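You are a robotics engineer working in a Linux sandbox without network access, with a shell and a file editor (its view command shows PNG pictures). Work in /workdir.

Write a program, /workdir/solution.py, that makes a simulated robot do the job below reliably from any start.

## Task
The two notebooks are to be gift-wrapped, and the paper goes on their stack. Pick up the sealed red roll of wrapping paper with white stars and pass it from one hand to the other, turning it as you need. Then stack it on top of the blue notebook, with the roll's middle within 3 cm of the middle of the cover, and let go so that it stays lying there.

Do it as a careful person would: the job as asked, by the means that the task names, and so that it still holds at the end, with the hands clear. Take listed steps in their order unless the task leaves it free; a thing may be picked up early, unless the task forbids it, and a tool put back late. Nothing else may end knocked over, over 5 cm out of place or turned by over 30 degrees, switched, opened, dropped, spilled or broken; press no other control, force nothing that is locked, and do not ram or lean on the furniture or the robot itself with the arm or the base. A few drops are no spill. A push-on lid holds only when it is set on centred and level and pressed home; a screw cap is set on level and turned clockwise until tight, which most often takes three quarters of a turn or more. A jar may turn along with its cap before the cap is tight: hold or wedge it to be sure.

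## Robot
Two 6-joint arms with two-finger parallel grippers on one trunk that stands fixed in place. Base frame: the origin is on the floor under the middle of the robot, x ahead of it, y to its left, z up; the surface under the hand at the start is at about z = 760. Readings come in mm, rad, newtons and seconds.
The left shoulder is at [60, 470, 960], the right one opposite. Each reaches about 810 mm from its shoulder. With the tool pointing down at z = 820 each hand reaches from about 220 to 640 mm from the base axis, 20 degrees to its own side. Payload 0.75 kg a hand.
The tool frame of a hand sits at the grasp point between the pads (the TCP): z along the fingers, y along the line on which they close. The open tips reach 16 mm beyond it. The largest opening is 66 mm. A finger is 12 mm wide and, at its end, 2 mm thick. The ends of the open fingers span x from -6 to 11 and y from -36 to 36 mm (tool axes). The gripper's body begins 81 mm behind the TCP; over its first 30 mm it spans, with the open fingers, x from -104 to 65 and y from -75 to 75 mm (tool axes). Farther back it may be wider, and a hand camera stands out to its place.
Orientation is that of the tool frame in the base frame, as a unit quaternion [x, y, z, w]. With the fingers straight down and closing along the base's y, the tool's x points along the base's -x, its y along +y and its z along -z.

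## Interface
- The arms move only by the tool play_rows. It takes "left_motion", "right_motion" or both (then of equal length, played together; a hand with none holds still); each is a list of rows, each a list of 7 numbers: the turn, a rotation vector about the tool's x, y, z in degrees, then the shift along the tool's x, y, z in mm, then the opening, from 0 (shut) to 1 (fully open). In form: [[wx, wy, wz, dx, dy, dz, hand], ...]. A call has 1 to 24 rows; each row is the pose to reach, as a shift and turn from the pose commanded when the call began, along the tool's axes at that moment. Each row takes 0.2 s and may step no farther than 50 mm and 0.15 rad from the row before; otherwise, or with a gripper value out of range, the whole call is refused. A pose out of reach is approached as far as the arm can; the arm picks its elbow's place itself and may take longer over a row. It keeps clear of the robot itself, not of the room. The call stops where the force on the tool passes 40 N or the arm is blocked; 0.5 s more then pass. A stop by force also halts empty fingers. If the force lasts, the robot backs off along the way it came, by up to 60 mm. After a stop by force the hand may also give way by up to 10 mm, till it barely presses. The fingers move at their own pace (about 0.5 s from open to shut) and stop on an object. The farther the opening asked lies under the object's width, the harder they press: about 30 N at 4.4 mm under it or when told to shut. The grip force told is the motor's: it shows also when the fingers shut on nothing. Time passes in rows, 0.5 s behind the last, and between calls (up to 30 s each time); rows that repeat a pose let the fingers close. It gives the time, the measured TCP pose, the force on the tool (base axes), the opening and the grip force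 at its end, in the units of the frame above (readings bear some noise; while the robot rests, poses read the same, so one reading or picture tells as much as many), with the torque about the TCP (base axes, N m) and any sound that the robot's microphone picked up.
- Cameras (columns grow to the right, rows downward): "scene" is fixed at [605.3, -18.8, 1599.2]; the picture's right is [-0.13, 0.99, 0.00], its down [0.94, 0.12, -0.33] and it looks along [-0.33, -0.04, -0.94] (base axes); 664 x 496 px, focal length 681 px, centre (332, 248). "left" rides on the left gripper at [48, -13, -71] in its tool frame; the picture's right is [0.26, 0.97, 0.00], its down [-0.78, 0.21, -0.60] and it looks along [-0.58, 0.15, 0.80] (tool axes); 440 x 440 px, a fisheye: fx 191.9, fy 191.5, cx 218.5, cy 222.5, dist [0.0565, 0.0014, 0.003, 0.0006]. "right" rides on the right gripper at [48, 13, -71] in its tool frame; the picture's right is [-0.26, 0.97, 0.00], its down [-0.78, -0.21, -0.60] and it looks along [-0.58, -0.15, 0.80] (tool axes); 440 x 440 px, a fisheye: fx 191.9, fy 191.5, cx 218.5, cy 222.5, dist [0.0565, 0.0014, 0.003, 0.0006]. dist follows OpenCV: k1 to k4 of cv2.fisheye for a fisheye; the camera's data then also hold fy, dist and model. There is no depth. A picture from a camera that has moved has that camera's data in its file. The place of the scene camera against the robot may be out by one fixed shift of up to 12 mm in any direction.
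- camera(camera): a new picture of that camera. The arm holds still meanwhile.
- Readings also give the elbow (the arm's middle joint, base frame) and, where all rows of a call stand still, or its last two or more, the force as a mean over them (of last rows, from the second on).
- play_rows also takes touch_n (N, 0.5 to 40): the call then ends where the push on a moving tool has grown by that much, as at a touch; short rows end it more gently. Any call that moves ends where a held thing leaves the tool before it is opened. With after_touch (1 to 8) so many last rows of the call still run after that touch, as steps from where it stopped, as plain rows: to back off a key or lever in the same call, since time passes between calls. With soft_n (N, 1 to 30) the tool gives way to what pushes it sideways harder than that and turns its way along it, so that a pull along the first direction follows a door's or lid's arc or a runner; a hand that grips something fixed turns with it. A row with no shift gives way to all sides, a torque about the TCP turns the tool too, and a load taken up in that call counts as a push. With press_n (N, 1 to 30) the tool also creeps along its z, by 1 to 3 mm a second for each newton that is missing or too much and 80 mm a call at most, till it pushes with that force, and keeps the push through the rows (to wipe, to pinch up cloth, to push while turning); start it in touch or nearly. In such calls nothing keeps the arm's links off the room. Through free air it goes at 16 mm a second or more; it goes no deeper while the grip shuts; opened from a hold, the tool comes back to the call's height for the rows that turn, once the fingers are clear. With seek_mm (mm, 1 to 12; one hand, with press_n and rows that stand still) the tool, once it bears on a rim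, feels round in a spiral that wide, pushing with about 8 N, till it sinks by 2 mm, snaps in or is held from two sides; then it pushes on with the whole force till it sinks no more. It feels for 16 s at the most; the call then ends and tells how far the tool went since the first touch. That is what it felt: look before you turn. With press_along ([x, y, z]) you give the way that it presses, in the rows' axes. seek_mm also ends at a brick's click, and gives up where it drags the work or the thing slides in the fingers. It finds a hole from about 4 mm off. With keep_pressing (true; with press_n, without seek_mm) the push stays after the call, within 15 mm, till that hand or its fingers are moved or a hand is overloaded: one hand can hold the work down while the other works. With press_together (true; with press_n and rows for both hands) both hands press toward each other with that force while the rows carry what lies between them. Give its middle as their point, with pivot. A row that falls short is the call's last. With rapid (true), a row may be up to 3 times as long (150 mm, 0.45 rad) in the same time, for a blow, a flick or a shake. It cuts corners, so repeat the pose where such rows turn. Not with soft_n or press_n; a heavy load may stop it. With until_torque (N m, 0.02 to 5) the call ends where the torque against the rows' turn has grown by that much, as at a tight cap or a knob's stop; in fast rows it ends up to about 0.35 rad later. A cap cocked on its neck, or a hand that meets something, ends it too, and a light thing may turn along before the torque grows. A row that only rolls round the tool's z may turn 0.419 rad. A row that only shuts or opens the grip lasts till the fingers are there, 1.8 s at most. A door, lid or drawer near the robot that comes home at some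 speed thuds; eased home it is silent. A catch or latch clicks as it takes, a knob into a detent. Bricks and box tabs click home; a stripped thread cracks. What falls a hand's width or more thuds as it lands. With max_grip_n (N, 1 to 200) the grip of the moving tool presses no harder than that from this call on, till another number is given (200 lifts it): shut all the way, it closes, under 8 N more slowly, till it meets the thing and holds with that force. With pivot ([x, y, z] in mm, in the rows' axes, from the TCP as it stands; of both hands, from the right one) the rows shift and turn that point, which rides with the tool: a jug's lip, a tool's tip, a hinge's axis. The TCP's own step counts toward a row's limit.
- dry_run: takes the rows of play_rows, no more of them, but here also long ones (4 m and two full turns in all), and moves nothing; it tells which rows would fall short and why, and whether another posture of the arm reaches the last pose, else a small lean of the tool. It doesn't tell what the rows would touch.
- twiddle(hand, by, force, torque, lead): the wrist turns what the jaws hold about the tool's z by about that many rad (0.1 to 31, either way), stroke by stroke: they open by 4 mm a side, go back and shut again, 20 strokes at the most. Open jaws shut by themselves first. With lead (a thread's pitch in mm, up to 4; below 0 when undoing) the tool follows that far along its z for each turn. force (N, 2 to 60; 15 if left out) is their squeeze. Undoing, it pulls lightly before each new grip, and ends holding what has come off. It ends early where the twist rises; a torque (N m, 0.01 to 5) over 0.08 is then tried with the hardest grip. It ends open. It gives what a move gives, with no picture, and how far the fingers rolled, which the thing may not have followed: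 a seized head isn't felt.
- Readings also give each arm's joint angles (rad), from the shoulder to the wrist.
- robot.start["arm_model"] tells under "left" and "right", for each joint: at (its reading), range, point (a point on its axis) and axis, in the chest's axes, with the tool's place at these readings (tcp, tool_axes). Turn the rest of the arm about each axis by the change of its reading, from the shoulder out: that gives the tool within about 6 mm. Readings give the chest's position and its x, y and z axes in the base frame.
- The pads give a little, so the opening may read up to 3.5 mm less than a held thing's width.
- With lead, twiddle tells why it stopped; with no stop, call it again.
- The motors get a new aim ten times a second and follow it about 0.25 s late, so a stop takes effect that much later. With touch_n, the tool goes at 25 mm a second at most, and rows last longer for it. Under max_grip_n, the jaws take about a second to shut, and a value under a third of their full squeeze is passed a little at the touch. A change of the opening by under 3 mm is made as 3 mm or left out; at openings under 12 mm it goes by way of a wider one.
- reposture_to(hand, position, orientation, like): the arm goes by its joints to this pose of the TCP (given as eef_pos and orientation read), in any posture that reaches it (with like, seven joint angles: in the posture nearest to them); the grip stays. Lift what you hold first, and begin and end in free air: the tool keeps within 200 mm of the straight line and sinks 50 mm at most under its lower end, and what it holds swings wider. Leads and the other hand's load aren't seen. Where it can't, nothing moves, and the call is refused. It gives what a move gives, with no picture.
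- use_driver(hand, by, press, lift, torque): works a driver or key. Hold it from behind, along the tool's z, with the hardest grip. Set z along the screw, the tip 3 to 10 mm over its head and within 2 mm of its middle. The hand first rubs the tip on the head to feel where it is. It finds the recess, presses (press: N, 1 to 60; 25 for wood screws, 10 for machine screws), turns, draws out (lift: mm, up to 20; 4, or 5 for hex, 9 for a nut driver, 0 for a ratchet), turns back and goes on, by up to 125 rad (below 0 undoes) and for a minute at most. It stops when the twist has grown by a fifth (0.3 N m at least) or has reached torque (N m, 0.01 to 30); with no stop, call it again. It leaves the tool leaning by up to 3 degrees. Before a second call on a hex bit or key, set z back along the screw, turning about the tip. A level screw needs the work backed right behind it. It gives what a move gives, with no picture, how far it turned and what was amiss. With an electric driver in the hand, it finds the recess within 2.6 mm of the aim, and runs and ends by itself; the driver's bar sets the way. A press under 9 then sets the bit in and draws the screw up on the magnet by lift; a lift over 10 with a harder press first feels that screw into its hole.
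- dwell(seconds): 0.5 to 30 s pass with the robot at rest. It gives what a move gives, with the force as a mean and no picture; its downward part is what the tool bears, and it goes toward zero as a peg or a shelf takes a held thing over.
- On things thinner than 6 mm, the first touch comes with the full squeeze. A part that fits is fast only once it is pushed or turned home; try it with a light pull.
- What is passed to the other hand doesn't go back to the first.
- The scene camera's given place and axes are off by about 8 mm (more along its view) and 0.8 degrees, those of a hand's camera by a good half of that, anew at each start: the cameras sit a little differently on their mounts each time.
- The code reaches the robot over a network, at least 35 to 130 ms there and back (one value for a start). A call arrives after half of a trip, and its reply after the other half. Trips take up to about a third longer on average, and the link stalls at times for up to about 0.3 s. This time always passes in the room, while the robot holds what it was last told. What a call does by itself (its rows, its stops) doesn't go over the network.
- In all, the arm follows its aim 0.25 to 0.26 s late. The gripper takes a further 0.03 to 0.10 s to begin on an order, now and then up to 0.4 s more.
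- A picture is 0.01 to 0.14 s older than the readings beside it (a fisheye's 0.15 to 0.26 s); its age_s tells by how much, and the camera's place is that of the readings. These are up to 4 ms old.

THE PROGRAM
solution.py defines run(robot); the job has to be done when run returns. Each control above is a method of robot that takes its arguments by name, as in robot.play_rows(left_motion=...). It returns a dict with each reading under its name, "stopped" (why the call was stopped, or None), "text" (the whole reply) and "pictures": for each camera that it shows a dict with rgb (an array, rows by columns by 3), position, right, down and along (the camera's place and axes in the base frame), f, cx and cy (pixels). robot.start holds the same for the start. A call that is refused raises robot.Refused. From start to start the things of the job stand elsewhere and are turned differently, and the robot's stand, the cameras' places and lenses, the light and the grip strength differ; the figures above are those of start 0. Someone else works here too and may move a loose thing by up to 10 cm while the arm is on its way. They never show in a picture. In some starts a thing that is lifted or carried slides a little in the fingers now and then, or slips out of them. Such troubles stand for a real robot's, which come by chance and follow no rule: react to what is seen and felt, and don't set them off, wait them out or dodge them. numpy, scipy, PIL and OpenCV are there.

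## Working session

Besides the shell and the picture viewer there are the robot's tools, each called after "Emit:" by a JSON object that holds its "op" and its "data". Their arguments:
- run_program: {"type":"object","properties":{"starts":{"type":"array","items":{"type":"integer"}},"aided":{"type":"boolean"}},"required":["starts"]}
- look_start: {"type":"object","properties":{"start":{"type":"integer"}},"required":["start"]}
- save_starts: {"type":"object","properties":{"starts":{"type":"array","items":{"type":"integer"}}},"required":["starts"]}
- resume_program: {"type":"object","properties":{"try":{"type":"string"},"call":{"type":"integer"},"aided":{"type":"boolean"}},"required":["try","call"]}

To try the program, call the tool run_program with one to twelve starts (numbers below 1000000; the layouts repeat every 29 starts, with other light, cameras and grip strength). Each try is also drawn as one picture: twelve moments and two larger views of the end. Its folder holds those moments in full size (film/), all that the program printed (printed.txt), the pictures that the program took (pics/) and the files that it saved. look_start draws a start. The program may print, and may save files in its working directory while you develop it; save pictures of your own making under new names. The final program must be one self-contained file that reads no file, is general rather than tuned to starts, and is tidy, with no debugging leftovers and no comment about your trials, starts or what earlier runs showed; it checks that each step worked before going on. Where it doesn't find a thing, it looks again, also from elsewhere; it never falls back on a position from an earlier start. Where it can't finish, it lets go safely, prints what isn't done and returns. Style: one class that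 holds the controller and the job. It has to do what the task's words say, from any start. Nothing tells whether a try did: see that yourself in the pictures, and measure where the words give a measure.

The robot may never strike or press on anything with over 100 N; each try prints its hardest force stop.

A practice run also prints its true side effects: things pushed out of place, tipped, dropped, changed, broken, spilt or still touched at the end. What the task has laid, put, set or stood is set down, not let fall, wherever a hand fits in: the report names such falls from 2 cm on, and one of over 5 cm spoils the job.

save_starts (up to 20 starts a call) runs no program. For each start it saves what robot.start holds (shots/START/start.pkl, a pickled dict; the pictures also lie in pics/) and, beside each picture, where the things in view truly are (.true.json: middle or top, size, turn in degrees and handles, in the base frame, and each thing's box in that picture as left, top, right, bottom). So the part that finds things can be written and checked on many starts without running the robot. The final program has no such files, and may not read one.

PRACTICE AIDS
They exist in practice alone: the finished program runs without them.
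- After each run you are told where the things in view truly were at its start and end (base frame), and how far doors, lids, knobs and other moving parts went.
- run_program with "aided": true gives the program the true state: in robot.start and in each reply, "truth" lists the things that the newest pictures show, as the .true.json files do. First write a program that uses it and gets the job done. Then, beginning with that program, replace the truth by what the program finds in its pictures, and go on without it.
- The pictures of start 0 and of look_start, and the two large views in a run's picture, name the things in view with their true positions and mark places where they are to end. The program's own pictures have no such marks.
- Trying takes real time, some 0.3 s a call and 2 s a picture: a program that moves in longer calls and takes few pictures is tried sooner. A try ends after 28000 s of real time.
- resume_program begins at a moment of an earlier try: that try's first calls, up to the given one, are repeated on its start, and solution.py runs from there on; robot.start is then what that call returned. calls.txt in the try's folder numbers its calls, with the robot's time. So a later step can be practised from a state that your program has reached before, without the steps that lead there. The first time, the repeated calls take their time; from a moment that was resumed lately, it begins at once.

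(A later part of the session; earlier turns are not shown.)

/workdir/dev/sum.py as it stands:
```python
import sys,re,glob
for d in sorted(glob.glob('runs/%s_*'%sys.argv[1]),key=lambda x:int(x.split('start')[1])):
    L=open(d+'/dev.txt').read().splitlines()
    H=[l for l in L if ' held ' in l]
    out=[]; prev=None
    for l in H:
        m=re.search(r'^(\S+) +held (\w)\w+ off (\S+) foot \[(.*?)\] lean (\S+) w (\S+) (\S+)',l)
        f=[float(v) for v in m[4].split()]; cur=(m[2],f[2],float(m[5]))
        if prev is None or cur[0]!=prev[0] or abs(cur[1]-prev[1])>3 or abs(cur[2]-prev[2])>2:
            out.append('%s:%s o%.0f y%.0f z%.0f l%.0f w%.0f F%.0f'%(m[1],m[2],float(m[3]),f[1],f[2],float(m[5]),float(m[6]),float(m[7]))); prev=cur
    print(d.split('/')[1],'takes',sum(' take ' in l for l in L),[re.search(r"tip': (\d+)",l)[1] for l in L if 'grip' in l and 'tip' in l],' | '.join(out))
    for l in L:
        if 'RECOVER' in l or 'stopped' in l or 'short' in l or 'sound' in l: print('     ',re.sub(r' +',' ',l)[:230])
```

```bash
cd /workdir && python3 dev/sum.py 010; ls runs; grep -v "miss" runs/010_start11/dev.txt | cut -c1-220
```

```text
010_start1 takes 7 [] 13.8:r o36 y6 z2 l25 w36 F32 | 29.2:l o-29 y-1 z-0 l25 w36 F32
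010_start3 takes 8 [] 14.6:r o34 y-1 z1 l26 w37 F31 | 32.2:l o-28 y0 z0 l25 w36 F33
      27.1 play left 11 [ 2.5 -1.9 54.1] ['touch_n'] -> [300.3 50.5 838.9] F [ 7.3 -12.5 -4. ] w 66.0 0.0 stopped in row 8 (left hand): the force on the tool changed by as much as was asked; the c 
010_start5 takes 12 ['6', '6', '6', '6'] 33.2:r o36 y-2 z3 l26 w38 F19 | 47.6:l o-31 y-2 z-0 l25 w37 F21
010_start9 takes 13 ['24', '18', '24', '18', '18'] 22.9:r o36 y-3 z4 l25 w38 F31 | 40.7:l o-69 y3 z1 l25 w35 F33 | 51.3:l o-69 y2 z-2 l26 w36 F33
010_start11 takes 10 ['6', '6'] 18.8:l o-29 y-7 z4 l25 w37 F32 | 35.5:r o30 y-3 z0 l26 w33 F33
010_start19 takes 8 [] 17.6:l o-36 y1 z2 l25 w35 F30 | 33.9:r o17 y-2 z-1 l25 w36 F32
      12.6 play left 11 [ 2.1 -4.4 53.5] ['touch_n'] -> [253.3 52.2 783.2] F [-0.3 -0.5 -1.5] w 57.7 0.0 stopped in row 11 (left hand): the force on the tool changed by as much as was asked; the 
002_start0
003_start0
004_start0
005_start9
006_start0
007_start0
007_start1
007_start2
008_start0
008_start4
008_start9
009_start2
010_start1
010_start11
010_start19
010_start3
010_start5
010_start9
4.1       play left 17 [ 36.2 287.5  57.6] [] -> [309.2 367.5 961.6] F [14.1 -1.   1.8] w 65.9 0.0  
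4.1       play right 17 [101.4 -95.7 -10.1] [] -> [ 310.1 -368.2  962.8] F [12.8  0.4  1.5] w 65.9 0.1  
4.1 survey roll [227.4  -8.4 781.6] [-0.4 -0. ] 1 cover [378.4 -45.3 786. ] T[225 -37 782] y-90 t0 [[382.0, -70.0, 779.0], [382.0, -70.0, 766.0]]
7.5       play left 12 [225.2  80.9 209.1] [] -> [230.8  78.3 873.3] F [-5.5 13.   1.8] w 58.1 0.1  
7.5 grip left {'offset': 38.0, 'tip': 6}
7.5   take left 110.0 err [ -31.5   12.6 -109.2    7. ] roll [236.8 -35.3 787.1] [ 1.3 -0.7] 1 T[225 -37 782] y-90 t0
8.9       play left 3 [ 29.1 -15.3  -1.2] [] -> [243.8  50.4 885.5] F [-9.  11.5  0.1] w 58.1 0.1  
8.9   take left 110.0 err [  -1.7   -9.5 -109.6    5.8] roll [236.  -37.3 787.5] [ 1.1 -1. ] 1 T[225 -37 782] y-90 t0
10.5       play left 4 [-2.3  6.9 57.4] [] -> [235.2  26.  837.6] F [0.9 1.  4.9] w 58.1 0.0  
10.5 grip left {'offset': 38.0, 'tip': 6}
10.5   take left 55.0 err [  1.7   5.5 -55.1   5.4] roll [236.7 -34.5 786.5] [ 1.4 -0.8] 1 T[225 -37 782] y-90 t0
11.9       play left 3 [ 2.3 -8.2 -1.5] [] -> [240.3  26.7 837. ] F [-9.  13.2  3. ] w 58.1 0.0  
11.9   take left 55.0 err [  0.6  -4.5 -54.9   5.4] roll [237.2 -34.9 787. ] [ 1.3 -0.9] 1 T[225 -37 782] y-90 t0
13.3       play left 3 [  5.5   6.7 -10.5] [] -> [237.3  27.7 834.3] F [  9.2 -14.   -6.6] w 58.1 0.1  
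13.3   take left 55.0 err [ -0.1  -2.1 -52.5   0.6] roll [236.6 -33.3 786.6] [ 1.3 -0.8] 1 T[225 -37 782] y-90 t0
16.9       play left 10 [-5.8  1.9 64.1] ['touch_n'] -> [236.6   3.9 789.6] F [-4.9 11.4  6.2] w 58.1 0.1  
16.9   take left 0.0 err [ 1.9  0.6 -2.   0.5] roll [238.2 -33.2 786.5] [ 1.5 -0.8] 0 T[226 -38 782] y-90 t0
18.8       play left 5 [0. 0. 0.] [] -> [236.5   2.1 789.5] F [-3.4  6.3  4.7] w 36.7 32.3  
18.8   held left off -29.2 foot [-1.7 -6.9  3.7] lean 25.4 w 36.7 32.3 d37.8 roll [244.  -27.1 785.9] [ 1.  -0.9] T[232 -39 782] y-91 t0
20.6       play left 5 [ 23.9  -1.3 -40.8] [] -> [234.9   5.2 813.7] F [  0.   -0.9 -11.7] w 36.7 32.4  
21.8       play left 3 [ 5.8 -2.4 -4.6] [] -> [235.6   1.8 820.5] F [ -0.7   0.5 -11. ] w 36.7 31.8  
21.8   held left off -29.2 foot [-1.8 -7.1  4. ] lean 25.0 w 36.7 31.8 d37.8 roll [243.2 -27.3 816.8] [ 1.  -1.3] T[232 -39 813] y-90 t1
23.3       play left 4 [  9.    0.1 -19. ] [] -> [235.7   1.9 841.3] F [ -0.3   0.4 -11.7] w 36.7 31.8  
23.3   held left off -26.0 foot [-1.8 -6.9  4. ] lean 25.1 w 36.7 31.8 d37.8 roll [243.  -24.1 837.6] [ 0.9 -1.4] T[233 -39 834] y-90 t1
24.6       play left 3 [-27.  -16.7  -9.7] [] -> [253.3  25.  843.4] F [  6.9 -15.9  -9.1] w 36.7 32.7  
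24.6   held left off -25.9 foot [-1.9 -6.7  4.2] lean 24.9 w 36.7 32.7 d37.8 roll [260.2  -1.  839.4] [ 0.4 -1.3] T[250 -16 835] y-91 t0
27.5       play right 11 [247.9 -48.8 150.6] [] -> [261.4 -83.9 931.8] F [ -7.2 -13.2  -1.9] w 65.9 0.1  
27.5   take right 110.0 err [  14.6   17.1 -112.1    3.5] roll [246.6 -17.1 822.3] [-2.  -0.6] 1 T[250 -15 836] y-91 t0
29.2       play right 5 [-16.7 -19.2  60.1] [] -> [247.3 -72.  875.6] F [3.9 3.5 6.3] w 65.9 0.0  
29.2   take right 55.0 err [  1.4   0.7 -55.5   1. ] roll [248.6 -20.  823.5] [-2.2 -0.3] 0 T[250 -15 836] y-91 t0
32.2       play right 11 [ 5.   1.4 53.9] ['touch_n'] -> [244.9 -51.  823.3] F [ -6.2 -12.1   5.2] w 65.9 0.1  
32.2   take right 0.0 err [-2.4 -3.2  2.7  0.4] roll [249.4 -20.1 825.7] [-2.3 -0.1] 0 T[250 -15 836] y-91 t0
33.6       play right 3 [ 11.    5.9 -15.5] [] -> [248.2 -49.7 826. ] F [-2.7 -1.6 -8.8] w 65.9 0.1  
33.6   take right 0.0 err [-0.2 -0.   1.3  0.5] roll [249.3 -20.  826.2] [-2.2 -0.2] 0 T[250 -14 836] y-91 t0
35.5       play right 5 [0. 0. 0.] [] -> [250.2 -50.  826.9] F [ 1.2  1.5 -1.8] w 32.8 33.3  
35.5   held right off 29.9 foot [-0.2 -3.   0.4] lean 25.5 w 32.8 33.3 d37.1 roll [248.6 -20.  826.3] [-2.7 -0.3] T[249 -14 837] y-91 t0
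37.5       play left 5 [0. 0. 0.] [] -> [252.9  26.4 845.3] F [ 4.7 -8.5 -6.9] w 65.5 0.1  
39.0       play left 5 [ 10.8  -2.3 -12.6] [] -> [253.8  24.9 857.3] F [ 0.7 -4.9 -8.1] w 65.5 0.0  
40.6       play left 5 [ -6.8   3.1 -28.6] [] -> [252.1  39.7 885. ] F [  6.8 -14.3  -6. ] w 65.5 0.0  
42.2       play left 5 [  5.   -2.6 -81.7] [] -> [253.5  75.2 956.9] F [ -0.9  -2.  -10.2] w 65.5 0.1  
45.0       play left 11 [-262.9  -55.9 -128.3] [] -> [306.6 365.3 961.6] F [ 4.4 -2.  -2.9] w 65.5 0.0  
45.0   held right off 29.9 foot [ 0.7 -2.6 -1.5] lean 25.7 w 33.5 33.0 d37.1 roll [249.3 -18.2 831.3] [-2.7 -0. ] T[249 -13 840] y-91 t0
46.3       play right 3 [ 3.8 -0.  -7.8] [] -> [249.7 -49.8 833.6] F [ -0.2  -0.8 -11.3] w 33.5 33.0  
46.3   held right off 29.9 foot [ 0.9 -2.4 -1.8] lean 25.6 w 33.5 33.0 d37.1 roll [248.7 -19.8 835.3] [-2.7 -0.5] T[249 -14 844] y-91 t0
46.3   scene cover [378.4 -46.5 786. ] shift [ -4.6 -27.    0. ] T[249 -14 844] y-91 t0
49.4       play right 11 [-51.7 125.5  -9.8] [] -> [ 372.4 -101.8  835.3] F [-13.5 -10.8   1.3] w 33.5 32.3  
50.6       play right 3 [  7.1   7.4 -12.5] [] -> [ 377.2 -102.5  836.9] F [-0.9 -1.6 -6.6] w 33.5 32.5  
50.6   held right off 29.9 foot [ 0.8 -2.4 -1.6] lean 25.6 w 33.5 32.5 d37.1 roll [374.9 -72.6 838.7] [-0.2  0.1] T[375 -68 846] y-89 t0
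50.6   scene cover [377.9 -47.2 786. ] shift [ -2.8 -27.8   0. ] T[375 -68 846] y-89 t0
52.1       play right 3 [-21.3  -6.8  25.6] [] -> [ 378.2 -104.4  822.2] F [3.2 3.6 4.9] w 33.5 33.1  
53.3       play right 3 [-1.3 -0.   2.7] [] -> [ 378.  -104.7  818.8] F [3.  2.9 4.8] w 33.5 33.1  
54.5       play right 3 [0.1 1.1 2.4] [] -> [ 377.4 -105.2  815.5] F [-0.5 -1.1  4.5] w 33.5 32.8  
55.6       play right 3 [-1.6 -0.1  3.5] [] -> [ 377.6 -104.9  811.7] F [-0.8 -1.5  4.8] w 33.5 33.1  
56.8       play right 3 [-0.8  0.6  2.9] [] -> [ 379.1 -102.5  810.3] F [4.6 2.3 5.1] w 33.5 33.2  
58.0       play right 3 [-3.5 -2.2  1.8] [] -> [ 377.6 -105.4  806.8] F [ 0.5 -0.3  3. ] w 33.5 33.5  
59.1       play right 3 [4.7 5.6 1.3] [] -> [ 379.1 -104.   803.7] F [-7.9 -7.3  3.3] w 33.5 32.9  
60.3       play right 3 [-6.2 -4.7  4.3] [] -> [ 379.  -103.4  802.3] F [3.1 1.1 7.2] w 33.5 33.4  
61.5       play right 3 [-2.  -1.1  2.4] [] -> [ 379.2 -103.5  802. ] F [ 6.9  4.2 11.2] w 33.5 32.6  
62.9       play right 4 [ 1.1 -0.2  1.8] [] -> [ 379.1 -103.3  802.1] F [-5.2 -6.7 11.6] w 33.5 33.1  
63.8       play right 2 [ 3.2  0.  -6.7] [] -> [ 378.8 -103.4  802.2] F [-2.9 -2.8  1.4] w 33.5 32.8  
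66.0       play right 5 [0. 0. 0.] [] -> [ 379.9 -103.8  802.8] F [-3.4 -2.9  0. ] w 65.5 0.0  
67.4       play right 4 [ 16.8   4.2 -25.1] [] -> [ 375.9 -104.8  813.7] F [-0.1 -0.4 -9.5] w 65.5 0.0  
69.0       play right 5 [ -4.5   1.3 -28.9] [] -> [ 380.3 -116.1  843.4] F [11.  10.7 -7.3] w 65.5 0.1  
70.6       play right 5 [ -1.   -0.6 -78.9] [] -> [ 377.2 -151.5  914. ] F [ 7.2  6.9 -5.5] w 65.5 0.0  
73.0       play left 9 [-3.6 -8.6  5.6] [] -> [312.5 367.3 956.9] F [-7.3  2.9  0.1] w 65.5 0.0  
73.0       play right 9 [-176.3  -63.9 -135.7] [] -> [ 312.2 -368.7  965.1] F [14.6  0.8  0.1] w 65.5 0.1  
73.0 survey roll [370.2 -45.  807.5] [-0.5  0. ] 2 cover [372.1 -45.2 786. ] T[370 -70 808] y-90 t0 [[375.0, -71.0, 779.0], [382.0, -70.0, 766.0]]
```

Emit:
{"op": "run_program", "data": {"starts": [2,6,7,8,10,12,13,14,15,16,17,18], "aided": true}}

```text
start 2: the program ran to its end; ended at 71 s after 60 calls; force stops 0; side effects: none; picture: runs/011_start2/film.png
truly, at the start (base frame, mm): sealed wrapping paper roll middle [328.0, 40.0, 782.0], turned -90.0 degrees; notebook middle [500.0, 148.0, 779.0], turned 0.0 degrees; notebook middle [500.0, 148.0, 766.0], turned 0.0 degrees; bonbon charm middle [604.0, -42.0, 763.0], turned -117.0 degrees
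truly, at the end (base frame, mm): sealed wrapping paper roll middle [516.0, 149.0, 808.0], turned -85.0 degrees; notebook middle [513.0, 149.0, 779.0], turned -2.0 degrees; notebook middle [500.0, 148.0, 766.0], turned 0.0 degrees; striped card middle [675.0, -396.0, 760.0], its own corners [[525.0, -286.0, 760.0], [523.0, -500.0, 760.0], [820.0, -504.0, 760.0], [822.0, -289.0, 760.0]], 100% lying open; ruler middle [714.0, -405.0, 761.0], turned -91.0 degrees
Done: the roll lies on the notebook, 5 mm from the cover's middle.

start 6: the program ran to its end; ended at 66 s after 54 calls; force stops 0; side effects: none; picture: runs/011_start6/film.png
truly, at the start (base frame, mm): sealed wrapping paper roll middle [249.0, -37.0, 782.0], turned -90.0 degrees; notebook middle [450.0, 71.0, 779.0], turned 0.0 degrees; bonbon charm middle [554.0, -118.0, 763.0], turned -117.0 degrees; notebook middle [450.0, 71.0, 766.0], turned 0.0 degrees; punch ram middle [710.0, 220.0, 793.0], slid to -0.0 (shut 0.0, open 10.0); punch lever middle [724.0, 220.0, 809.0], turned to -0.0 degrees (shut 0.0, open 12.0); circle punch middle [731.0, 220.0, 782.0], turned -90.0 degrees; paper strip middle [720.0, 150.0, 760.0], its own corners [[648.0, 186.0, 760.0], [643.0, 127.0, 760.0], [792.0, 113.0, 760.0], [797.0, 173.0, 760.0]], 100% lying open; navy pencil middle [778.0, -194.0, 763.0], turned -151.0 degrees; coloured pencil middle [789.0, -197.0, 763.0], turned -151.0 degrees; coloured pencil middle [796.0, -202.0, 763.0], turned -151.0 degrees; striped card middle [625.0, -446.0, 760.0], its own corners [[475.0, -336.0, 760.0], [473.0, -550.0, 760.0], [770.0, -554.0, 760.0], [772.0, -339.0, 760.0]], 100% lying open; coloured pencil middle [804.0, -206.0, 763.0], turned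 -151.0 degrees
truly, at the end (base frame, mm): sealed wrapping paper roll middle [452.0, 68.0, 808.0], turned -90.0 degrees; notebook middle [450.0, 71.0, 779.0], turned 0.0 degrees; striped card middle [625.0, -446.0, 760.0], its own corners [[475.0, -336.0, 760.0], [473.0, -550.0, 760.0], [770.0, -554.0, 760.0], [772.0, -339.0, 760.0]], 100% lying open; notebook middle [450.0, 71.0, 766.0], turned 0.0 degrees; bonbon charm middle [554.0, -118.0, 763.0], turned -117.0 degrees; ruler middle [664.0, -455.0, 761.0], turned -91.0 degrees; graphite pencil middle [707.0, -413.0, 764.0], turned 106.0 degrees
truly, parts that move: punch ram slides from 0 (shut) to 10 (open) mm: -0 at the start, -0 to -0 on the way, -0 at the end; punch lever turns from 0 (shut) to 12 (open) degrees: -0 at the start, -0 to -0 on the way, -0 at the end
Done: the roll lies on the notebook, 3 mm from the cover's middle.

start 7: the program ran to its end; ended at 73 s after 63 calls; force stops 0; side effects: none; picture: runs/011_start7/film.png
truly, at the start (base frame, mm): sealed wrapping paper roll middle [306.0, 103.0, 782.0], turned -90.0 degrees; notebook middle [450.0, 57.0, 779.0], turned 0.0 degrees; notebook middle [450.0, 57.0, 766.0], turned 0.0 degrees; bonbon charm middle [554.0, -133.0, 763.0], turned -117.0 degrees; punch ram middle [710.0, 220.0, 793.0], slid to -0.0 (shut 0.0, open 10.0); punch lever middle [724.0, 220.0, 809.0], turned to -0.0 degrees (shut 0.0, open 12.0)
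truly, at the end (base frame, mm): sealed wrapping paper roll middle [455.0, 68.0, 808.0], turned -88.0 degrees; notebook middle [459.0, 55.0, 779.0], turned -2.0 degrees; striped card middle [625.0, -446.0, 760.0], its own corners [[475.0, -336.0, 760.0], [473.0, -550.0, 760.0], [770.0, -554.0, 760.0], [772.0, -339.0, 760.0]], 100% lying open; notebook middle [450.0, 57.0, 766.0], turned 0.0 degrees; bonbon charm middle [554.0, -133.0, 763.0], turned -117.0 degrees; ruler middle [664.0, -455.0, 761.0], turned -91.0 degrees; graphite pencil middle [707.0, -413.0, 764.0], turned 106.0 degrees
truly, parts that move: punch ram slides from 0 (shut) to 10 (open) mm: -0 at the start, -0 to -0 on the way, -0 at the end; punch lever turns from 0 (shut) to 12 (open) degrees: -0 at the start, -0 to -0 on the way, -0 at the end
Done: the roll lies on the notebook, 12 mm from the cover's middle.

start 8: the program ran to its end; ended at 69 s after 55 calls; force stops 0; side effects: none; picture: runs/011_start8/film.png
truly, at the start (base frame, mm): sealed wrapping paper roll middle [239.0, -31.0, 782.0], turned -90.0 degrees; notebook middle [450.0, 112.0, 779.0], turned 0.0 degrees; bonbon charm middle [554.0, -78.0, 763.0], turned -117.0 degrees; notebook middle [450.0, 112.0, 766.0], turned 0.0 degrees; punch ram middle [710.0, 270.0, 793.0], slid to -0.0 (shut 0.0, open 10.0); punch lever middle [724.0, 270.0, 809.0], turned to -0.0 degrees (shut 0.0, open 12.0); circle punch middle [731.0, 270.0, 782.0], turned -90.0 degrees; paper strip middle [720.0, 200.0, 760.0], its own corners [[648.0, 236.0, 760.0], [643.0, 177.0, 760.0], [792.0, 163.0, 760.0], [797.0, 223.0, 760.0]], 100% lying open; striped card middle [625.0, -396.0, 760.0], its own corners [[475.0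, -286.0, 760.0], [473.0, -500.0, 760.0], [770.0, -504.0, 760.0], [772.0, -289.0, 760.0]], 100% lying open; navy pencil middle [778.0, -144.0, 763.0], turned -151.0 degrees; coloured pencil middle [789.0, -147.0, 763.0], turned -151.0 degrees; coloured pencil middle [796.0, -152.0, 763.0], turned -151.0 degrees; ruler middle [664.0, -405.0, 761.0], turned -91.0 degrees; coloured pencil middle [804.0, -156.0, 763.0], turned -151.0 degrees; graphite pencil middle [707.0, -363.0, 764.0], turned 106.0 degrees
truly, at the end (base frame, mm): sealed wrapping paper roll middle [456.0, 111.0, 808.0], turned -86.0 degrees; notebook middle [454.0, 112.0, 779.0], turned 0.0 degrees; notebook middle [450.0, 112.0, 766.0], turned 0.0 degrees; striped card middle [625.0, -396.0, 760.0], its own corners [[475.0, -286.0, 760.0], [473.0, -500.0, 760.0], [770.0, -504.0, 760.0], [772.0, -289.0, 760.0]], 100% lying open; ruler middle [664.0, -405.0, 761.0], turned -91.0 degrees; bonbon charm middle [554.0, -78.0, 763.0], turned -117.0 degrees; creasing pen middle [560.0, -674.0, 765.0], turned 6.0 degrees; graphite pencil middle [707.0, -363.0, 764.0], turned 106.0 degrees
truly, parts that move: punch ram slides from 0 (shut) to 10 (open) mm: -0 at the start, -0 to -0 on the way, -0 at the end; punch lever turns from 0 (shut) to 12 (open) degrees: -0 at the start, -0 to -0 on the way, -0 at the end
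Done: the roll lies on the notebook, 1 mm from the cover's middle.

start 10: the program ran to its end; ended at 63 s after 59 calls; force stops 0; side effects: none; picture: runs/011_start10/film.png
truly, at the start (base frame, mm): sealed wrapping paper roll middle [279.0, -110.0, 782.0], turned -90.0 degrees; notebook middle [450.0, 58.0, 779.0], turned 0.0 degrees; bonbon charm middle [554.0, -132.0, 763.0], turned -117.0 degrees; notebook middle [450.0, 58.0, 766.0], turned 0.0 degrees; punch ram middle [710.0, 220.0, 793.0], slid to -0.0 (shut 0.0, open 10.0); punch lever middle [724.0, 220.0, 809.0], turned to -0.0 degrees (shut 0.0, open 12.0); striped card middle [625.0, -446.0, 760.0], its own corners [[475.0, -336.0, 760.0], [473.0, -550.0, 760.0], [770.0, -554.0, 760.0], [772.0, -339.0, 760.0]], 100% lying open; paper strip middle [720.0, 150.0, 760.0], its own corners [[648.0, 186.0, 760.0], [643.0, 127.0, 760.0], [792.0, 113.0, 760.0], [797.0, 173.0, 760.0]], 100% lying open; circle punch middle [731.0, 220.0, 782.0], turned -90.0 degrees; navy pencil middle [778.0, -194.0, 763.0], turned -151.0 degrees; coloured pencil middle [789.0, -197.0, 763.0], turned -151.0 degrees; coloured pencil middle [796.0, -202.0, 763.0], turned -151.0 degrees
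truly, at the end (base frame, mm): sealed wrapping paper roll middle [458.0, 52.0, 808.0], turned -88.0 degrees; notebook middle [450.0, 58.0, 779.0], turned 0.0 degrees; striped card middle [625.0, -446.0, 760.0], its own corners [[475.0, -336.0, 760.0], [473.0, -550.0, 760.0], [770.0, -554.0, 760.0], [772.0, -339.0, 760.0]], 100% lying open; bonbon charm middle [554.0, -132.0, 763.0], turned -117.0 degrees; notebook middle [450.0, 58.0, 766.0], turned 0.0 degrees; ruler middle [664.0, -455.0, 761.0], turned -91.0 degrees; graphite pencil middle [707.0, -413.0, 764.0], turned 106.0 degrees
truly, parts that move: punch ram slides from 0 (shut) to 10 (open) mm: -0 at the start, -0 to -0 on the way, -0 at the end; punch lever turns from 0 (shut) to 12 (open) degrees: -0 at the start, -0 to -0 on the way, -0 at the end
Done: the roll lies on the notebook, 9 mm from the cover's middle.

start 12: the program ran to its end; ended at 60 s after 50 calls; force stops 0; side effects: none; picture: runs/011_start12/film.png
truly, at the start (base frame, mm): sealed wrapping paper roll middle [253.0, -9.0, 782.0], turned -90.0 degrees; notebook middle [421.0, -20.0, 779.0], turned 0.0 degrees; notebook middle [421.0, -20.0, 766.0], turned 0.0 degrees; bonbon charm middle [525.0, -210.0, 763.0], turned -117.0 degrees; striped card middle [625.0, -396.0, 760.0], its own corners [[475.0, -286.0, 760.0], [473.0, -500.0, 760.0], [770.0, -504.0, 760.0], [772.0, -289.0, 760.0]], 100% lying open; ruler middle [664.0, -405.0, 761.0], turned -91.0 degrees; graphite pencil middle [707.0, -363.0, 764.0], turned 106.0 degrees; navy pencil middle [778.0, -144.0, 763.0], turned -151.0 degrees; coloured pencil middle [789.0, -147.0, 763.0], turned -151.0 degrees; coloured pencil middle [796.0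, -152.0, 763.0], turned -151.0 degrees
truly, at the end (base frame, mm): sealed wrapping paper roll middle [426.0, -18.0, 808.0], turned -85.0 degrees; notebook middle [421.0, -20.0, 779.0], turned 0.0 degrees; bonbon charm middle [525.0, -210.0, 763.0], turned -117.0 degrees; striped card middle [625.0, -396.0, 760.0], its own corners [[475.0, -286.0, 760.0], [473.0, -500.0, 760.0], [770.0, -504.0, 760.0], [772.0, -289.0, 760.0]], 100% lying open; ruler middle [664.0, -405.0, 761.0], turned -91.0 degrees; notebook middle [421.0, -20.0, 766.0], turned 0.0 degrees
truly, parts that move: punch ram slides from 0 (shut) to 10 (open) mm: -0 at the start, -0 to -0 on the way, -0 at the end
Done: the roll lies on the notebook, 6 mm from the cover's middle.

start 13: the program ran to its end; ended at 74 s after 62 calls; force stops 0; side effects: none; picture: runs/011_start13/film.png
truly, at the start (base frame, mm): sealed wrapping paper roll middle [292.0, 140.0, 782.0], turned -90.0 degrees; notebook middle [450.0, 99.0, 779.0], turned 0.0 degrees; notebook middle [450.0, 99.0, 766.0], turned 0.0 degrees; bonbon charm middle [554.0, -90.0, 763.0], turned -117.0 degrees; punch ram middle [710.0, 220.0, 793.0], slid to -0.0 (shut 0.0, open 10.0); punch lever middle [724.0, 220.0, 809.0], turned to -0.0 degrees (shut 0.0, open 12.0); circle punch middle [731.0, 220.0, 782.0], turned -90.0 degrees; paper strip middle [720.0, 150.0, 760.0], its own corners [[648.0, 186.0, 760.0], [643.0, 127.0, 760.0], [792.0, 113.0, 760.0], [797.0, 173.0, 760.0]], 100% lying open
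truly, at the end (base frame, mm): sealed wrapping paper roll middle [451.0, 98.0, 808.0], turned -89.0 degrees; notebook middle [450.0, 99.0, 779.0], turned 0.0 degrees; notebook middle [450.0, 99.0, 766.0], turned 0.0 degrees; striped card middle [625.0, -446.0, 760.0], its own corners [[475.0, -336.0, 760.0], [473.0, -550.0, 760.0], [770.0, -554.0, 760.0], [772.0, -339.0, 760.0]], 100% lying open; ruler middle [664.0, -455.0, 761.0], turned -91.0 degrees; bonbon charm middle [554.0, -90.0, 763.0], turned -117.0 degrees; graphite pencil middle [707.0, -413.0, 764.0], turned 106.0 degrees
truly, parts that move: punch ram slides from 0 (shut) to 10 (open) mm: -0 at the start, -0 to -0 on the way, -0 at the end; punch lever turns from 0 (shut) to 12 (open) degrees: -0 at the start, -0 to -0 on the way, -0 at the end
Done: the roll lies on the notebook, 2 mm from the cover's middle.

start 14: the program ran to its end; ended at 63 s after 51 calls; force stops 0; side effects: none; picture: runs/011_start14/film.png
truly, at the start (base frame, mm): sealed wrapping paper roll middle [323.0, 12.0, 782.0], turned -90.0 degrees; notebook middle [450.0, 165.0, 779.0], turned 0.0 degrees; bonbon charm middle [554.0, -24.0, 763.0], turned -117.0 degrees; notebook middle [450.0, 165.0, 766.0], turned 0.0 degrees; punch ram middle [710.0, 320.0, 793.0], slid to -0.0 (shut 0.0, open 10.0); punch lever middle [724.0, 320.0, 809.0], turned to -0.0 degrees (shut 0.0, open 12.0); circle punch middle [731.0, 320.0, 782.0], turned -90.0 degrees; paper strip middle [720.0, 250.0, 760.0], its own corners [[648.0, 286.0, 760.0], [643.0, 227.0, 760.0], [792.0, 214.0, 760.0], [797.0, 273.0, 760.0]], 100% lying open
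truly, at the end (base frame, mm): sealed wrapping paper roll middle [443.0, 166.0, 808.0], turned -95.0 degrees; notebook middle [435.0, 168.0, 779.0], turned 2.0 degrees; notebook middle [450.0, 165.0, 766.0], turned 0.0 degrees; striped card middle [625.0, -345.0, 760.0], its own corners [[475.0, -236.0, 760.0], [473.0, -450.0, 760.0], [770.0, -454.0, 760.0], [772.0, -239.0, 760.0]], 100% lying open; ruler middle [664.0, -355.0, 761.0], turned -91.0 degrees; punch ram middle [710.0, 320.0, 793.0], slid to -0.0 (shut 0.0, open 10.0); graphite pencil middle [707.0, -313.0, 764.0], turned 106.0 degrees
truly, parts that move: punch ram slides from 0 (shut) to 10 (open) mm: -0 at the start, -0 to -0 on the way, -0 at the end; punch lever turns from 0 (shut) to 12 (open) degrees: -0 at the start, -0 to -0 on the way, -0 at the end
Done: the roll lies on the notebook, 1 mm from the cover's middle.

start 15: the program ran to its end; ended at 71 s after 58 calls; force stops 0; side effects: none; picture: runs/011_start15/film.png
truly, at the start (base frame, mm): sealed wrapping paper roll middle [292.0, 74.0, 782.0], turned -90.0 degrees; notebook middle [500.0, 58.0, 779.0], turned 0.0 degrees; notebook middle [500.0, 58.0, 766.0], turned 0.0 degrees; bonbon charm middle [604.0, -132.0, 763.0], turned -117.0 degrees; punch ram middle [760.0, 220.0, 793.0], slid to -0.0 (shut 0.0, open 10.0); punch lever middle [774.0, 220.0, 809.0], turned to -0.0 degrees (shut 0.0, open 12.0)
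truly, at the end (base frame, mm): sealed wrapping paper roll middle [502.0, 55.0, 808.0], turned -88.0 degrees; notebook middle [500.0, 58.0, 779.0], turned 0.0 degrees; notebook middle [500.0, 58.0, 766.0], turned 0.0 degrees; striped card middle [675.0, -446.0, 760.0], its own corners [[525.0, -336.0, 760.0], [523.0, -550.0, 760.0], [820.0, -554.0, 760.0], [822.0, -339.0, 760.0]], 100% lying open; bonbon charm middle [604.0, -132.0, 763.0], turned -117.0 degrees
truly, parts that move: punch ram slides from 0 (shut) to 10 (open) mm: -0 at the start, -0 to -0 on the way, -0 at the end; punch lever turns from 0 (shut) to 12 (open) degrees: -0 at the start, -0 to -0 on the way, -0 at the end
Done: the roll lies on the notebook, 4 mm from the cover's middle.

start 16: the program ran to its end; ended at 83 s after 68 calls; force stops 0; side effects: none; picture: runs/011_start16/film.png
truly, at the start (base frame, mm): sealed wrapping paper roll middle [319.0, 103.0, 782.0], turned -90.0 degrees; notebook middle [500.0, 45.0, 779.0], turned 0.0 degrees; notebook middle [500.0, 45.0, 766.0], turned 0.0 degrees; bonbon charm middle [604.0, -145.0, 763.0], turned -117.0 degrees; punch ram middle [760.0, 270.0, 793.0], slid to -0.0 (shut 0.0, open 10.0); punch lever middle [774.0, 270.0, 809.0], turned to -0.0 degrees (shut 0.0, open 12.0); paper strip middle [770.0, 200.0, 760.0], its own corners [[698.0, 236.0, 760.0], [693.0, 177.0, 760.0], [842.0, 164.0, 760.0], [847.0, 223.0, 760.0]], 100% lying open
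truly, at the end (base frame, mm): sealed wrapping paper roll middle [502.0, 43.0, 808.0], turned -88.0 degrees; notebook middle [500.0, 45.0, 779.0], turned 0.0 degrees; striped card middle [675.0, -395.0, 760.0], its own corners [[525.0, -286.0, 760.0], [523.0, -500.0, 760.0], [820.0, -504.0, 760.0], [822.0, -289.0, 760.0]], 100% lying open; bonbon charm middle [604.0, -145.0, 763.0], turned -117.0 degrees; notebook middle [500.0, 45.0, 766.0], turned 0.0 degrees; ruler middle [714.0, -405.0, 761.0], turned -91.0 degrees
truly, parts that move: punch ram slides from 0 (shut) to 10 (open) mm: -0 at the start, -0 to -0 on the way, -0 at the end; punch lever turns from 0 (shut) to 12 (open) degrees: -0 at the start, -0 to -0 on the way, -0 at the end
Done: the roll lies on the notebook, 0 mm from the cover's middle.

start 17: the program ran to its end; ended at 65 s after 54 calls; force stops 0; side effects: none; picture: runs/011_start17/film.png
truly, at the start (base frame, mm): sealed wrapping paper roll middle [246.0, -158.0, 782.0], turned -90.0 degrees; notebook middle [402.0, 30.0, 779.0], turned 0.0 degrees; bonbon charm middle [506.0, -160.0, 763.0], turned -117.0 degrees; notebook middle [402.0, 30.0, 766.0], turned 0.0 degrees; striped card middle [625.0, -346.0, 760.0], its own corners [[475.0, -236.0, 760.0], [473.0, -450.0, 760.0], [770.0, -454.0, 760.0], [772.0, -239.0, 760.0]], 100% lying open; punch ram middle [710.0, 320.0, 793.0], slid to -0.0 (shut 0.0, open 10.0); paper strip middle [720.0, 250.0, 760.0], its own corners [[648.0, 286.0, 760.0], [643.0, 227.0, 760.0], [792.0, 213.0, 760.0], [797.0, 273.0, 760.0]], 100% lying open; punch lever middle [724.0, 320.0, 809.0], turned to -0.0 degrees (shut 0.0, open 12.0); ruler middle [664.0, -355.0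, 761.0], turned -91.0 degrees; graphite pencil middle [707.0, -313.0, 764.0], turned 106.0 degrees; navy pencil middle [778.0, -94.0, 763.0], turned -151.0 degrees; circle punch middle [731.0, 320.0, 782.0], turned -90.0 degrees; coloured pencil middle [789.0, -97.0, 763.0], turned -151.0 degrees; coloured pencil middle [796.0, -102.0, 763.0], turned -151.0 degrees; coloured pencil middle [804.0, -106.0, 763.0], turned -151.0 degrees
truly, at the end (base frame, mm): sealed wrapping paper roll middle [403.0, 28.0, 808.0], turned -90.0 degrees; notebook middle [402.0, 30.0, 779.0], turned 0.0 degrees; bonbon charm middle [506.0, -160.0, 763.0], turned -117.0 degrees; striped card middle [625.0, -346.0, 760.0], its own corners [[475.0, -236.0, 760.0], [473.0, -450.0, 760.0], [770.0, -454.0, 760.0], [772.0, -239.0, 760.0]], 100% lying open; creasing pen middle [560.0, -624.0, 765.0], turned 6.0 degrees; notebook middle [402.0, 30.0, 766.0], turned 0.0 degrees; ruler middle [664.0, -355.0, 761.0], turned -91.0 degrees; paper burnisher middle [551.0, -685.0, 763.0], turned -4.0 degrees; graphite pencil middle [707.0, -313.0, 764.0], turned 106.0 degrees
truly, parts that move: punch ram slides from 0 (shut) to 10 (open) mm: -0 at the start, -0 to -0 on the way, -0 at the end; punch lever turns from 0 (shut) to 12 (open) degrees: -0 at the start, -0 to -0 on the way, -0 at the end
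Done: the roll lies on the notebook, 3 mm from the cover's middle.

start 18: the program ran to its end; ended at 70 s after 58 calls; force stops 0; side effects: none; picture: runs/011_start18/film.png
truly, at the start (base frame, mm): sealed wrapping paper roll middle [248.0, -28.0, 782.0], turned -90.0 degrees; notebook middle [450.0, 16.0, 779.0], turned 0.0 degrees; notebook middle [450.0, 16.0, 766.0], turned 0.0 degrees; bonbon charm middle [554.0, -174.0, 763.0], turned -117.0 degrees; punch ram middle [710.0, 270.0, 793.0], slid to -0.0 (shut 0.0, open 10.0); punch lever middle [724.0, 270.0, 809.0], turned to -0.0 degrees (shut 0.0, open 12.0); paper strip middle [720.0, 200.0, 760.0], its own corners [[648.0, 236.0, 760.0], [643.0, 177.0, 760.0], [792.0, 164.0, 760.0], [797.0, 223.0, 760.0]], 100% lying open; circle punch middle [731.0, 270.0, 782.0], turned -90.0 degrees
truly, at the end (base frame, mm): sealed wrapping paper roll middle [451.0, 13.0, 808.0], turned -93.0 degrees; notebook middle [450.0, 16.0, 779.0], turned 0.0 degrees; bonbon charm middle [554.0, -174.0, 763.0], turned -117.0 degrees; striped card middle [625.0, -395.0, 760.0], its own corners [[475.0, -286.0, 760.0], [473.0, -500.0, 760.0], [770.0, -504.0, 760.0], [772.0, -289.0, 760.0]], 100% lying open; ruler middle [664.0, -405.0, 761.0], turned -91.0 degrees; notebook middle [450.0, 16.0, 766.0], turned 0.0 degrees; graphite pencil middle [707.0, -363.0, 764.0], turned 106.0 degrees
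truly, parts that move: punch ram slides from 0 (shut) to 10 (open) mm: -0 at the start, -0 to -0 on the way, -0 at the end; punch lever turns from 0 (shut) to 12 (open) degrees: -0 at the start, -0 to -0 on the way, -0 at the end
Done: the roll lies on the notebook, 3 mm from the cover's middle.
```

```bash
cd /workdir && python3 dev/sum.py 011 | cut -c1-250; for s in 2 14 7; do echo == $s; grep -v "miss" runs/011_start$s/dev.txt | tail -22 | cut -c1-170; done
```

```text
011_start2 takes 7 [] 13.9:r o35 y3 z2 l25 w37 F32 | 28.9:l o-32 y4 z0 l25 w32 F33
011_start6 takes 6 [] 14.2:r o36 y-5 z2 l25 w37 F29 | 27.9:l o-40 y-4 z-1 l25 w36 F30
011_start7 takes 9 [] 14.4:r o35 y-2 z2 l26 w37 F31 | 33.1:l o-43 y3 z0 l25 w31 F33
      28.6 play left 11 [-4.3 1. 66.7] ['touch_n'] -> [281.9 48.3 811. ] F [ 3. -7.3 -4.6] w 66.0 0.0 stopped in row 9 (left hand): the force on the tool changed by as much as was asked; the c 
011_start8 takes 6 [] 14.1:r o36 y2 z-0 l26 w37 F29 | 27.9:l o-40 y2 z2 l25 w35 F30
011_start10 takes 8 [] 14.1:r o34 y0 z2 l25 w36 F24 | 28.9:l o-32 y-0 z1 l25 w36 F25
011_start12 takes 6 [] 14.4:l o-36 y-1 z1 l25 w37 F28 | 27.2:r o38 y0 z0 l25 w36 F28
011_start13 takes 7 [] 19.9:r o38 y1 z1 l25 w37 F20 | 36.9:l o-56 y-2 z-2 l24 w36 F22 | 53.0:l o-56 y-2 z-4 l29 w37 F22
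011_start14 takes 6 [] 14.4:r o37 y4 z1 l25 w35 F31 | 29.0:l o-33 y1 z0 l26 w32 F32 | 45.3:l o-33 y1 z-7 l24 w32 F32
011_start15 takes 7 [] 19.1:r o37 y-1 z-1 l25 w37 F28 | 34.2:l o-47 y3 z-1 l25 w36 F30
011_start16 takes 10 [] 19.5:r o114 y-4 z-2 l25 w36 F32 | 43.0:l o-68 y-0 z2 l25 w36 F33
011_start17 takes 6 [] 13.2:r o35 y1 z1 l25 w37 F32 | 28.1:l o-31 y-0 z-1 l25 w36 F33
011_start18 takes 9 [] 15.9:r o36 y-1 z1 l25 w35 F32 | 32.6:l o-54 y-1 z-1 l25 w36 F33
== 2
45.5   scene cover [492.4 141.2 786. ] shift [-2.6 16.   0. ] T[507 149 858] y-85 t2
47.0       play left 3 [-12.2   7.   27.8] [] -> [493.5 189.5 824.7] F [ 5.1 -1.8  4.5] w 33.2 32.5  
48.2       play left 3 [-1.6  0.1  4. ] [] -> [492.4 189.9 818.4] F [-1.1  0.3  3.6] w 33.2 32.9  
49.4       play left 3 [-0.8 -1.1  2.9] [] -> [492.  189.9 816.4] F [-1.1  0.4  4. ] w 33.2 33.5  
50.6       play left 3 [-0.7 -1.5  2.9] [] -> [494.7 189.  814.4] F [ 1.  -0.9  4.6] w 33.2 33.4  
51.7       play left 3 [-2.2  0.8  2.3] [] -> [494.  189.4 812. ] F [ 4.5 -3.5  4.1] w 33.2 33.1  
52.9       play left 3 [ 1.5 -2.4  0.1] [] -> [492.6 189.4 808.6] F [-18.4   6.7   1. ] w 33.2 33.2  
54.2       play left 3 [-4.   2.   5.5] [] -> [493.7 189.8 804.7] F [ 4.7 -3.   3.4] w 33.2 32.8  
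55.4       play left 3 [-0.6  0.3  3. ] [] -> [494.3 190.5 802.6] F [ 4.2 -1.4  3.5] w 33.2 33.3  
56.6       play left 3 [0.2 1.2 3.3] [] -> [494.2 190.1 799.5] F [ 5.5 -1.8  3.7] w 33.2 32.9  
57.8       play left 3 [ 1.4 -1.9  1.4] [] -> [493.7 188.1 798.2] F [0.8 1.8 4.2] w 33.2 32.9  
58.9       play left 3 [-2.9 -1.1  0.7] [] -> [492.6 189.8 793.5] F [-16.3   6.8   1.4] w 33.2 32.6  
60.1       play left 3 [-0.6 -2.3  2.9] [] -> [495.7 188.6 793.3] F [-6.8  2.9  5.4] w 33.2 33.5  
61.3       play left 3 [-4.9  6.7  5. ] [] -> [495.8 188.6 792.9] F [12.4 -6.3  9.3] w 33.2 33.3  
62.3       play left 2 [ 2.  -0.1 -5. ] [] -> [495.7 188.6 792.9] F [10.8 -5.9  3.1] w 33.2 32.7  
64.0       play left 5 [0. 0. 0.] [] -> [493.8 187.6 793.4] F [11.8 -6.4  5.3] w 66.0 0.0  
65.6       play left 5 [ 15.8  -8.1 -29.1] [] -> [491.7 190.7 802.9] F [-3.7  1.8 -8.3] w 66.0 0.0  
67.2       play left 5 [  0.2   2.3 -28.4] [] -> [495.2 198.8 835.1] F [15.3 -8.2 -6.3] w 66.0 0.1  
68.8       play left 5 [  2.4  -2.1 -81.4] [] -> [494.3 226.7 907.2] F [-0.6 -0.3 -8.4] w 66.0 0.0  
71.3       play left 9 [-107.9  189.9 -101.8] [] -> [307.7 369.4 966.6] F [12.5 -4.1  0.2] w 66.0 0.0  
71.3       play right 9 [-2.7  8.8  8. ] [] -> [ 312.2 -365.8  957.5] F [-10.4  -1.2  -1.1] w 65.6 0.0  
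71.3 survey roll [506.5 141.3 807.9] [ 5.5 -0. ] 2 cover [501.7 140.4 786. ] T[516 149 808] y-85 t0 [[513.0, 149.0, 779.0], [500.0, 148.0, 766.0]]
== 14
38.5   held left off -33.1 foot [ 0.8  1.4 -1.6] lean 25.8 w 33.1 32.9 d37.4 roll [314.5   3.  838.7] [ 0.1 -3.9] T[304  -2 837] y-96 t1
39.8       play left 3 [ 11.3  -1.4 -14.3] [] -> [314.9  36.8 835.8] F [ 7.9 -9.5 -8. ] w 33.1 32.7  
39.8   held left off -33.1 foot [ 0.9  1.3 -1.8] lean 25.8 w 33.1 32.7 d37.4 roll [313.7   3.9 839.9] [ 0.1 -3.8] T[303  -2 837] y-96 t1
39.8   scene cover [449.8 158.6 786. ] shift [11.7  8.1  0. ] T[303  -2 838] y-96 t1
44.1       play left 16 [-155.3 -142.4  -67.3] [] -> [460.3 196.7 830.9] F [-10.8   4.2   1.4] w 32.2 31.7  
45.3       play left 3 [  8.8  -7.5 -16.9] [] -> [463.6 200.8 832.7] F [-1.5  0.2 -9.3] w 32.1 31.5  
45.3   held left off -33.2 foot [ 3.1  0.7 -6.9] lean 24.3 w 32.1 31.5 d37.4 roll [462.6 168.5 843.4] [-0.4 -5.3] T[452 163 838] y-96 t3
45.3   scene cover [449.6 160.3 786. ] shift [12.9 11.6  0. ] T[452 163 838] y-96 t3
46.9       play left 3 [-24.6  10.5  31. ] [] -> [464.  203.3 815.3] F [ 3.7 -0.3  4.6] w 32.1 31.4  
48.1       play left 3 [-2.4  0.   4.6] [] -> [464.3 203.1 812.2] F [2.6 0.7 8. ] w 32.1 31.5  
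49.3       play left 3 [-1.7  0.3  2.5] [] -> [464.8 202.6 812.1] F [-0.9  2.8 11.5] w 32.1 31.5  
50.5       play left 3 [-2.1  0.9  2.3] [] -> [465.4 202.3 811.9] F [ 3.8  1.5 16.2] w 32.2 31.3  
51.7       play left 3 [-1.4  1.7  1.6] [] -> [465.4 202.2 811.8] F [-10.5   3.8  12.9] w 32.1 31.9  
52.9       play left 3 [-3.3  1.2  2.6] [] -> [465.6 202.1 811.7] F [ 3.2  1.5 19.7] w 32.2 31.3  
53.9       play left 2 [  5.5  -0.1 -10.1] [] -> [465.  202.4 811.9] F [13.9 -7.2  3.2] w 32.0 31.0  
55.7       play left 5 [0. 0. 0.] [] -> [464.7 203.2 812.7] F [12.5 -5.6  5.8] w 65.3 0.1  
57.1       play left 4 [ 18.3  -7.5 -26.2] [] -> [460.9 204.4 822. ] F [ 2.4 -1.3 -8.5] w 66.0 0.0  
59.0       play left 6 [ -2.5  -0.1 -30.1] [] -> [462.4 218.3 850.5] F [12.  -5.  -5.3] w 66.0 0.0  
60.6       play left 5 [  3.4  -5.4 -83. ] [] -> [464.5 253.9 923. ] F [-1.9 -0.3 -9.3] w 66.0 0.0  
62.8       play left 8 [-83.3 158.4 -85.9] [] -> [311.8 367.9 963.1] F [13.2 -2.9 -0.7] w 66.0 0.0  
62.8       play right 8 [-5.1  8.   5.7] [] -> [ 311.1 -369.   958.2] F [-10.6  -2.8  -2.9] w 66.0 0.2  
62.8 survey roll [440.3 160.1 807.9] [-5.4 -0. ] 2 cover [439.7 160.8 786. ] T[443 166 808] y-95 t0 [[435.0, 168.0, 779.0], [450.0, 165.0, 766.0]]
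== 7
49.1   held left off -43.1 foot [ 0.8  2.5 -1.7] lean 25.3 w 32.2 32.1 d36.9 roll [440.   75.5 838.4] [0.8 2.2] T[451  70 862] y-87 t1
49.1   scene cover [441.7  70.1 786. ] shift [-5.9  3.5  0. ] T[451  70 862] y-87 t1
50.6       play left 3 [-9.5  9.6 22.6] [] -> [438.4 117.5 822.8] F [ 4.2 -3.   5.3] w 32.2 31.9  
51.8       play left 3 [-1.2  0.   2.8] [] -> [438.1 118.4 820.5] F [ 3.7 -1.6  4.8] w 32.2 32.3  
52.9       play left 3 [ 3.7 -4.   0.7] [] -> [439.1 116.7 817.6] F [-8.4  7.1  3. ] w 32.2 32.0  
54.1       play left 3 [-6.   4.4  4.8] [] -> [438.3 117.1 814.9] F [ 4.3 -1.4  4.6] w 32.2 32.3  
55.3       play left 3 [-1.5 -0.1  2.6] [] -> [437.8 117.  811.3] F [ 3.6 -1.2  5.1] w 32.2 32.1  
56.4       play left 3 [-3. -2.  2.] [] -> [437.8 119.1 807.8] F [ 3.5 -2.6  5.1] w 32.2 32.1  
57.6       play left 3 [ 4.7 -4.   1.2] [] -> [439.6 116.4 804.2] F [-8.5  6.5  3.4] w 32.2 32.4  
58.8       play left 3 [-5.4  6.   5.1] [] -> [438.2 117.7 801. ] F [0.3 1.3 4.5] w 32.2 31.8  
59.9       play left 3 [ 2.6 -3.6  0.8] [] -> [437.7 117.7 798.6] F [-10.7  10.    3.2] w 32.2 31.8  
61.1       play left 3 [-1.6 -2.3  2.1] [] -> [438.  117.2 796. ] F [-12.3   8.3   4.2] w 32.2 32.5  
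62.2       play left 3 [-5.6  3.2  4.8] [] -> [439.8 116.9 795.4] F [-1.4  0.   7.4] w 32.0 31.9  
63.4       play left 3 [3.1 0.4 0.9] [] -> [439.8 116.9 795.6] F [-9.5  6.7  4.7] w 32.2 32.3  
64.4       play left 2 [ 2.2 -0.  -5.2] [] -> [439.1 117.4 795.9] F [-5.7  4.9  2. ] w 32.2 31.7  
66.1       play left 5 [0. 0. 0.] [] -> [435.7 115.  796.8] F [-8.9  6.6  3.7] w 65.8 0.2  
67.5       play left 4 [ 14.1  -4.  -26.1] [] -> [434.6 116.5 804.3] F [-1.3 -0.9 -9.6] w 66.0 0.2  
69.3       play left 6 [ -2.4   1.3 -31.6] [] -> [438.1 128.5 836.9] F [11.9 -9.8 -7.4] w 66.0 0.1  
70.8       play left 5 [  5.4  -1.4 -81.8] [] -> [435.9 158.8 913. ] F [ 0.2 -1.5 -8.8] w 66.0 0.1  
73.4       play left 10 [-176.6  130.1 -121. ] [] -> [310.  365.2 963.6] F [13.4 -3.  -1.4] w 66.0 0.0  
73.4       play right 10 [-3.6  5.2 10.1] [] -> [ 309.9 -369.8  957.8] F [-8.3 -2.4  0.6] w 65.8 0.1  
73.4 survey roll [445.7  80.9 808.3] [3.1 0. ] 1 cover [449.   68.9 786. ] T[455  68 808] y-88 t0 [[459.0, 55.0, 779.0], [450.0, 57.0, 766.0]]
```

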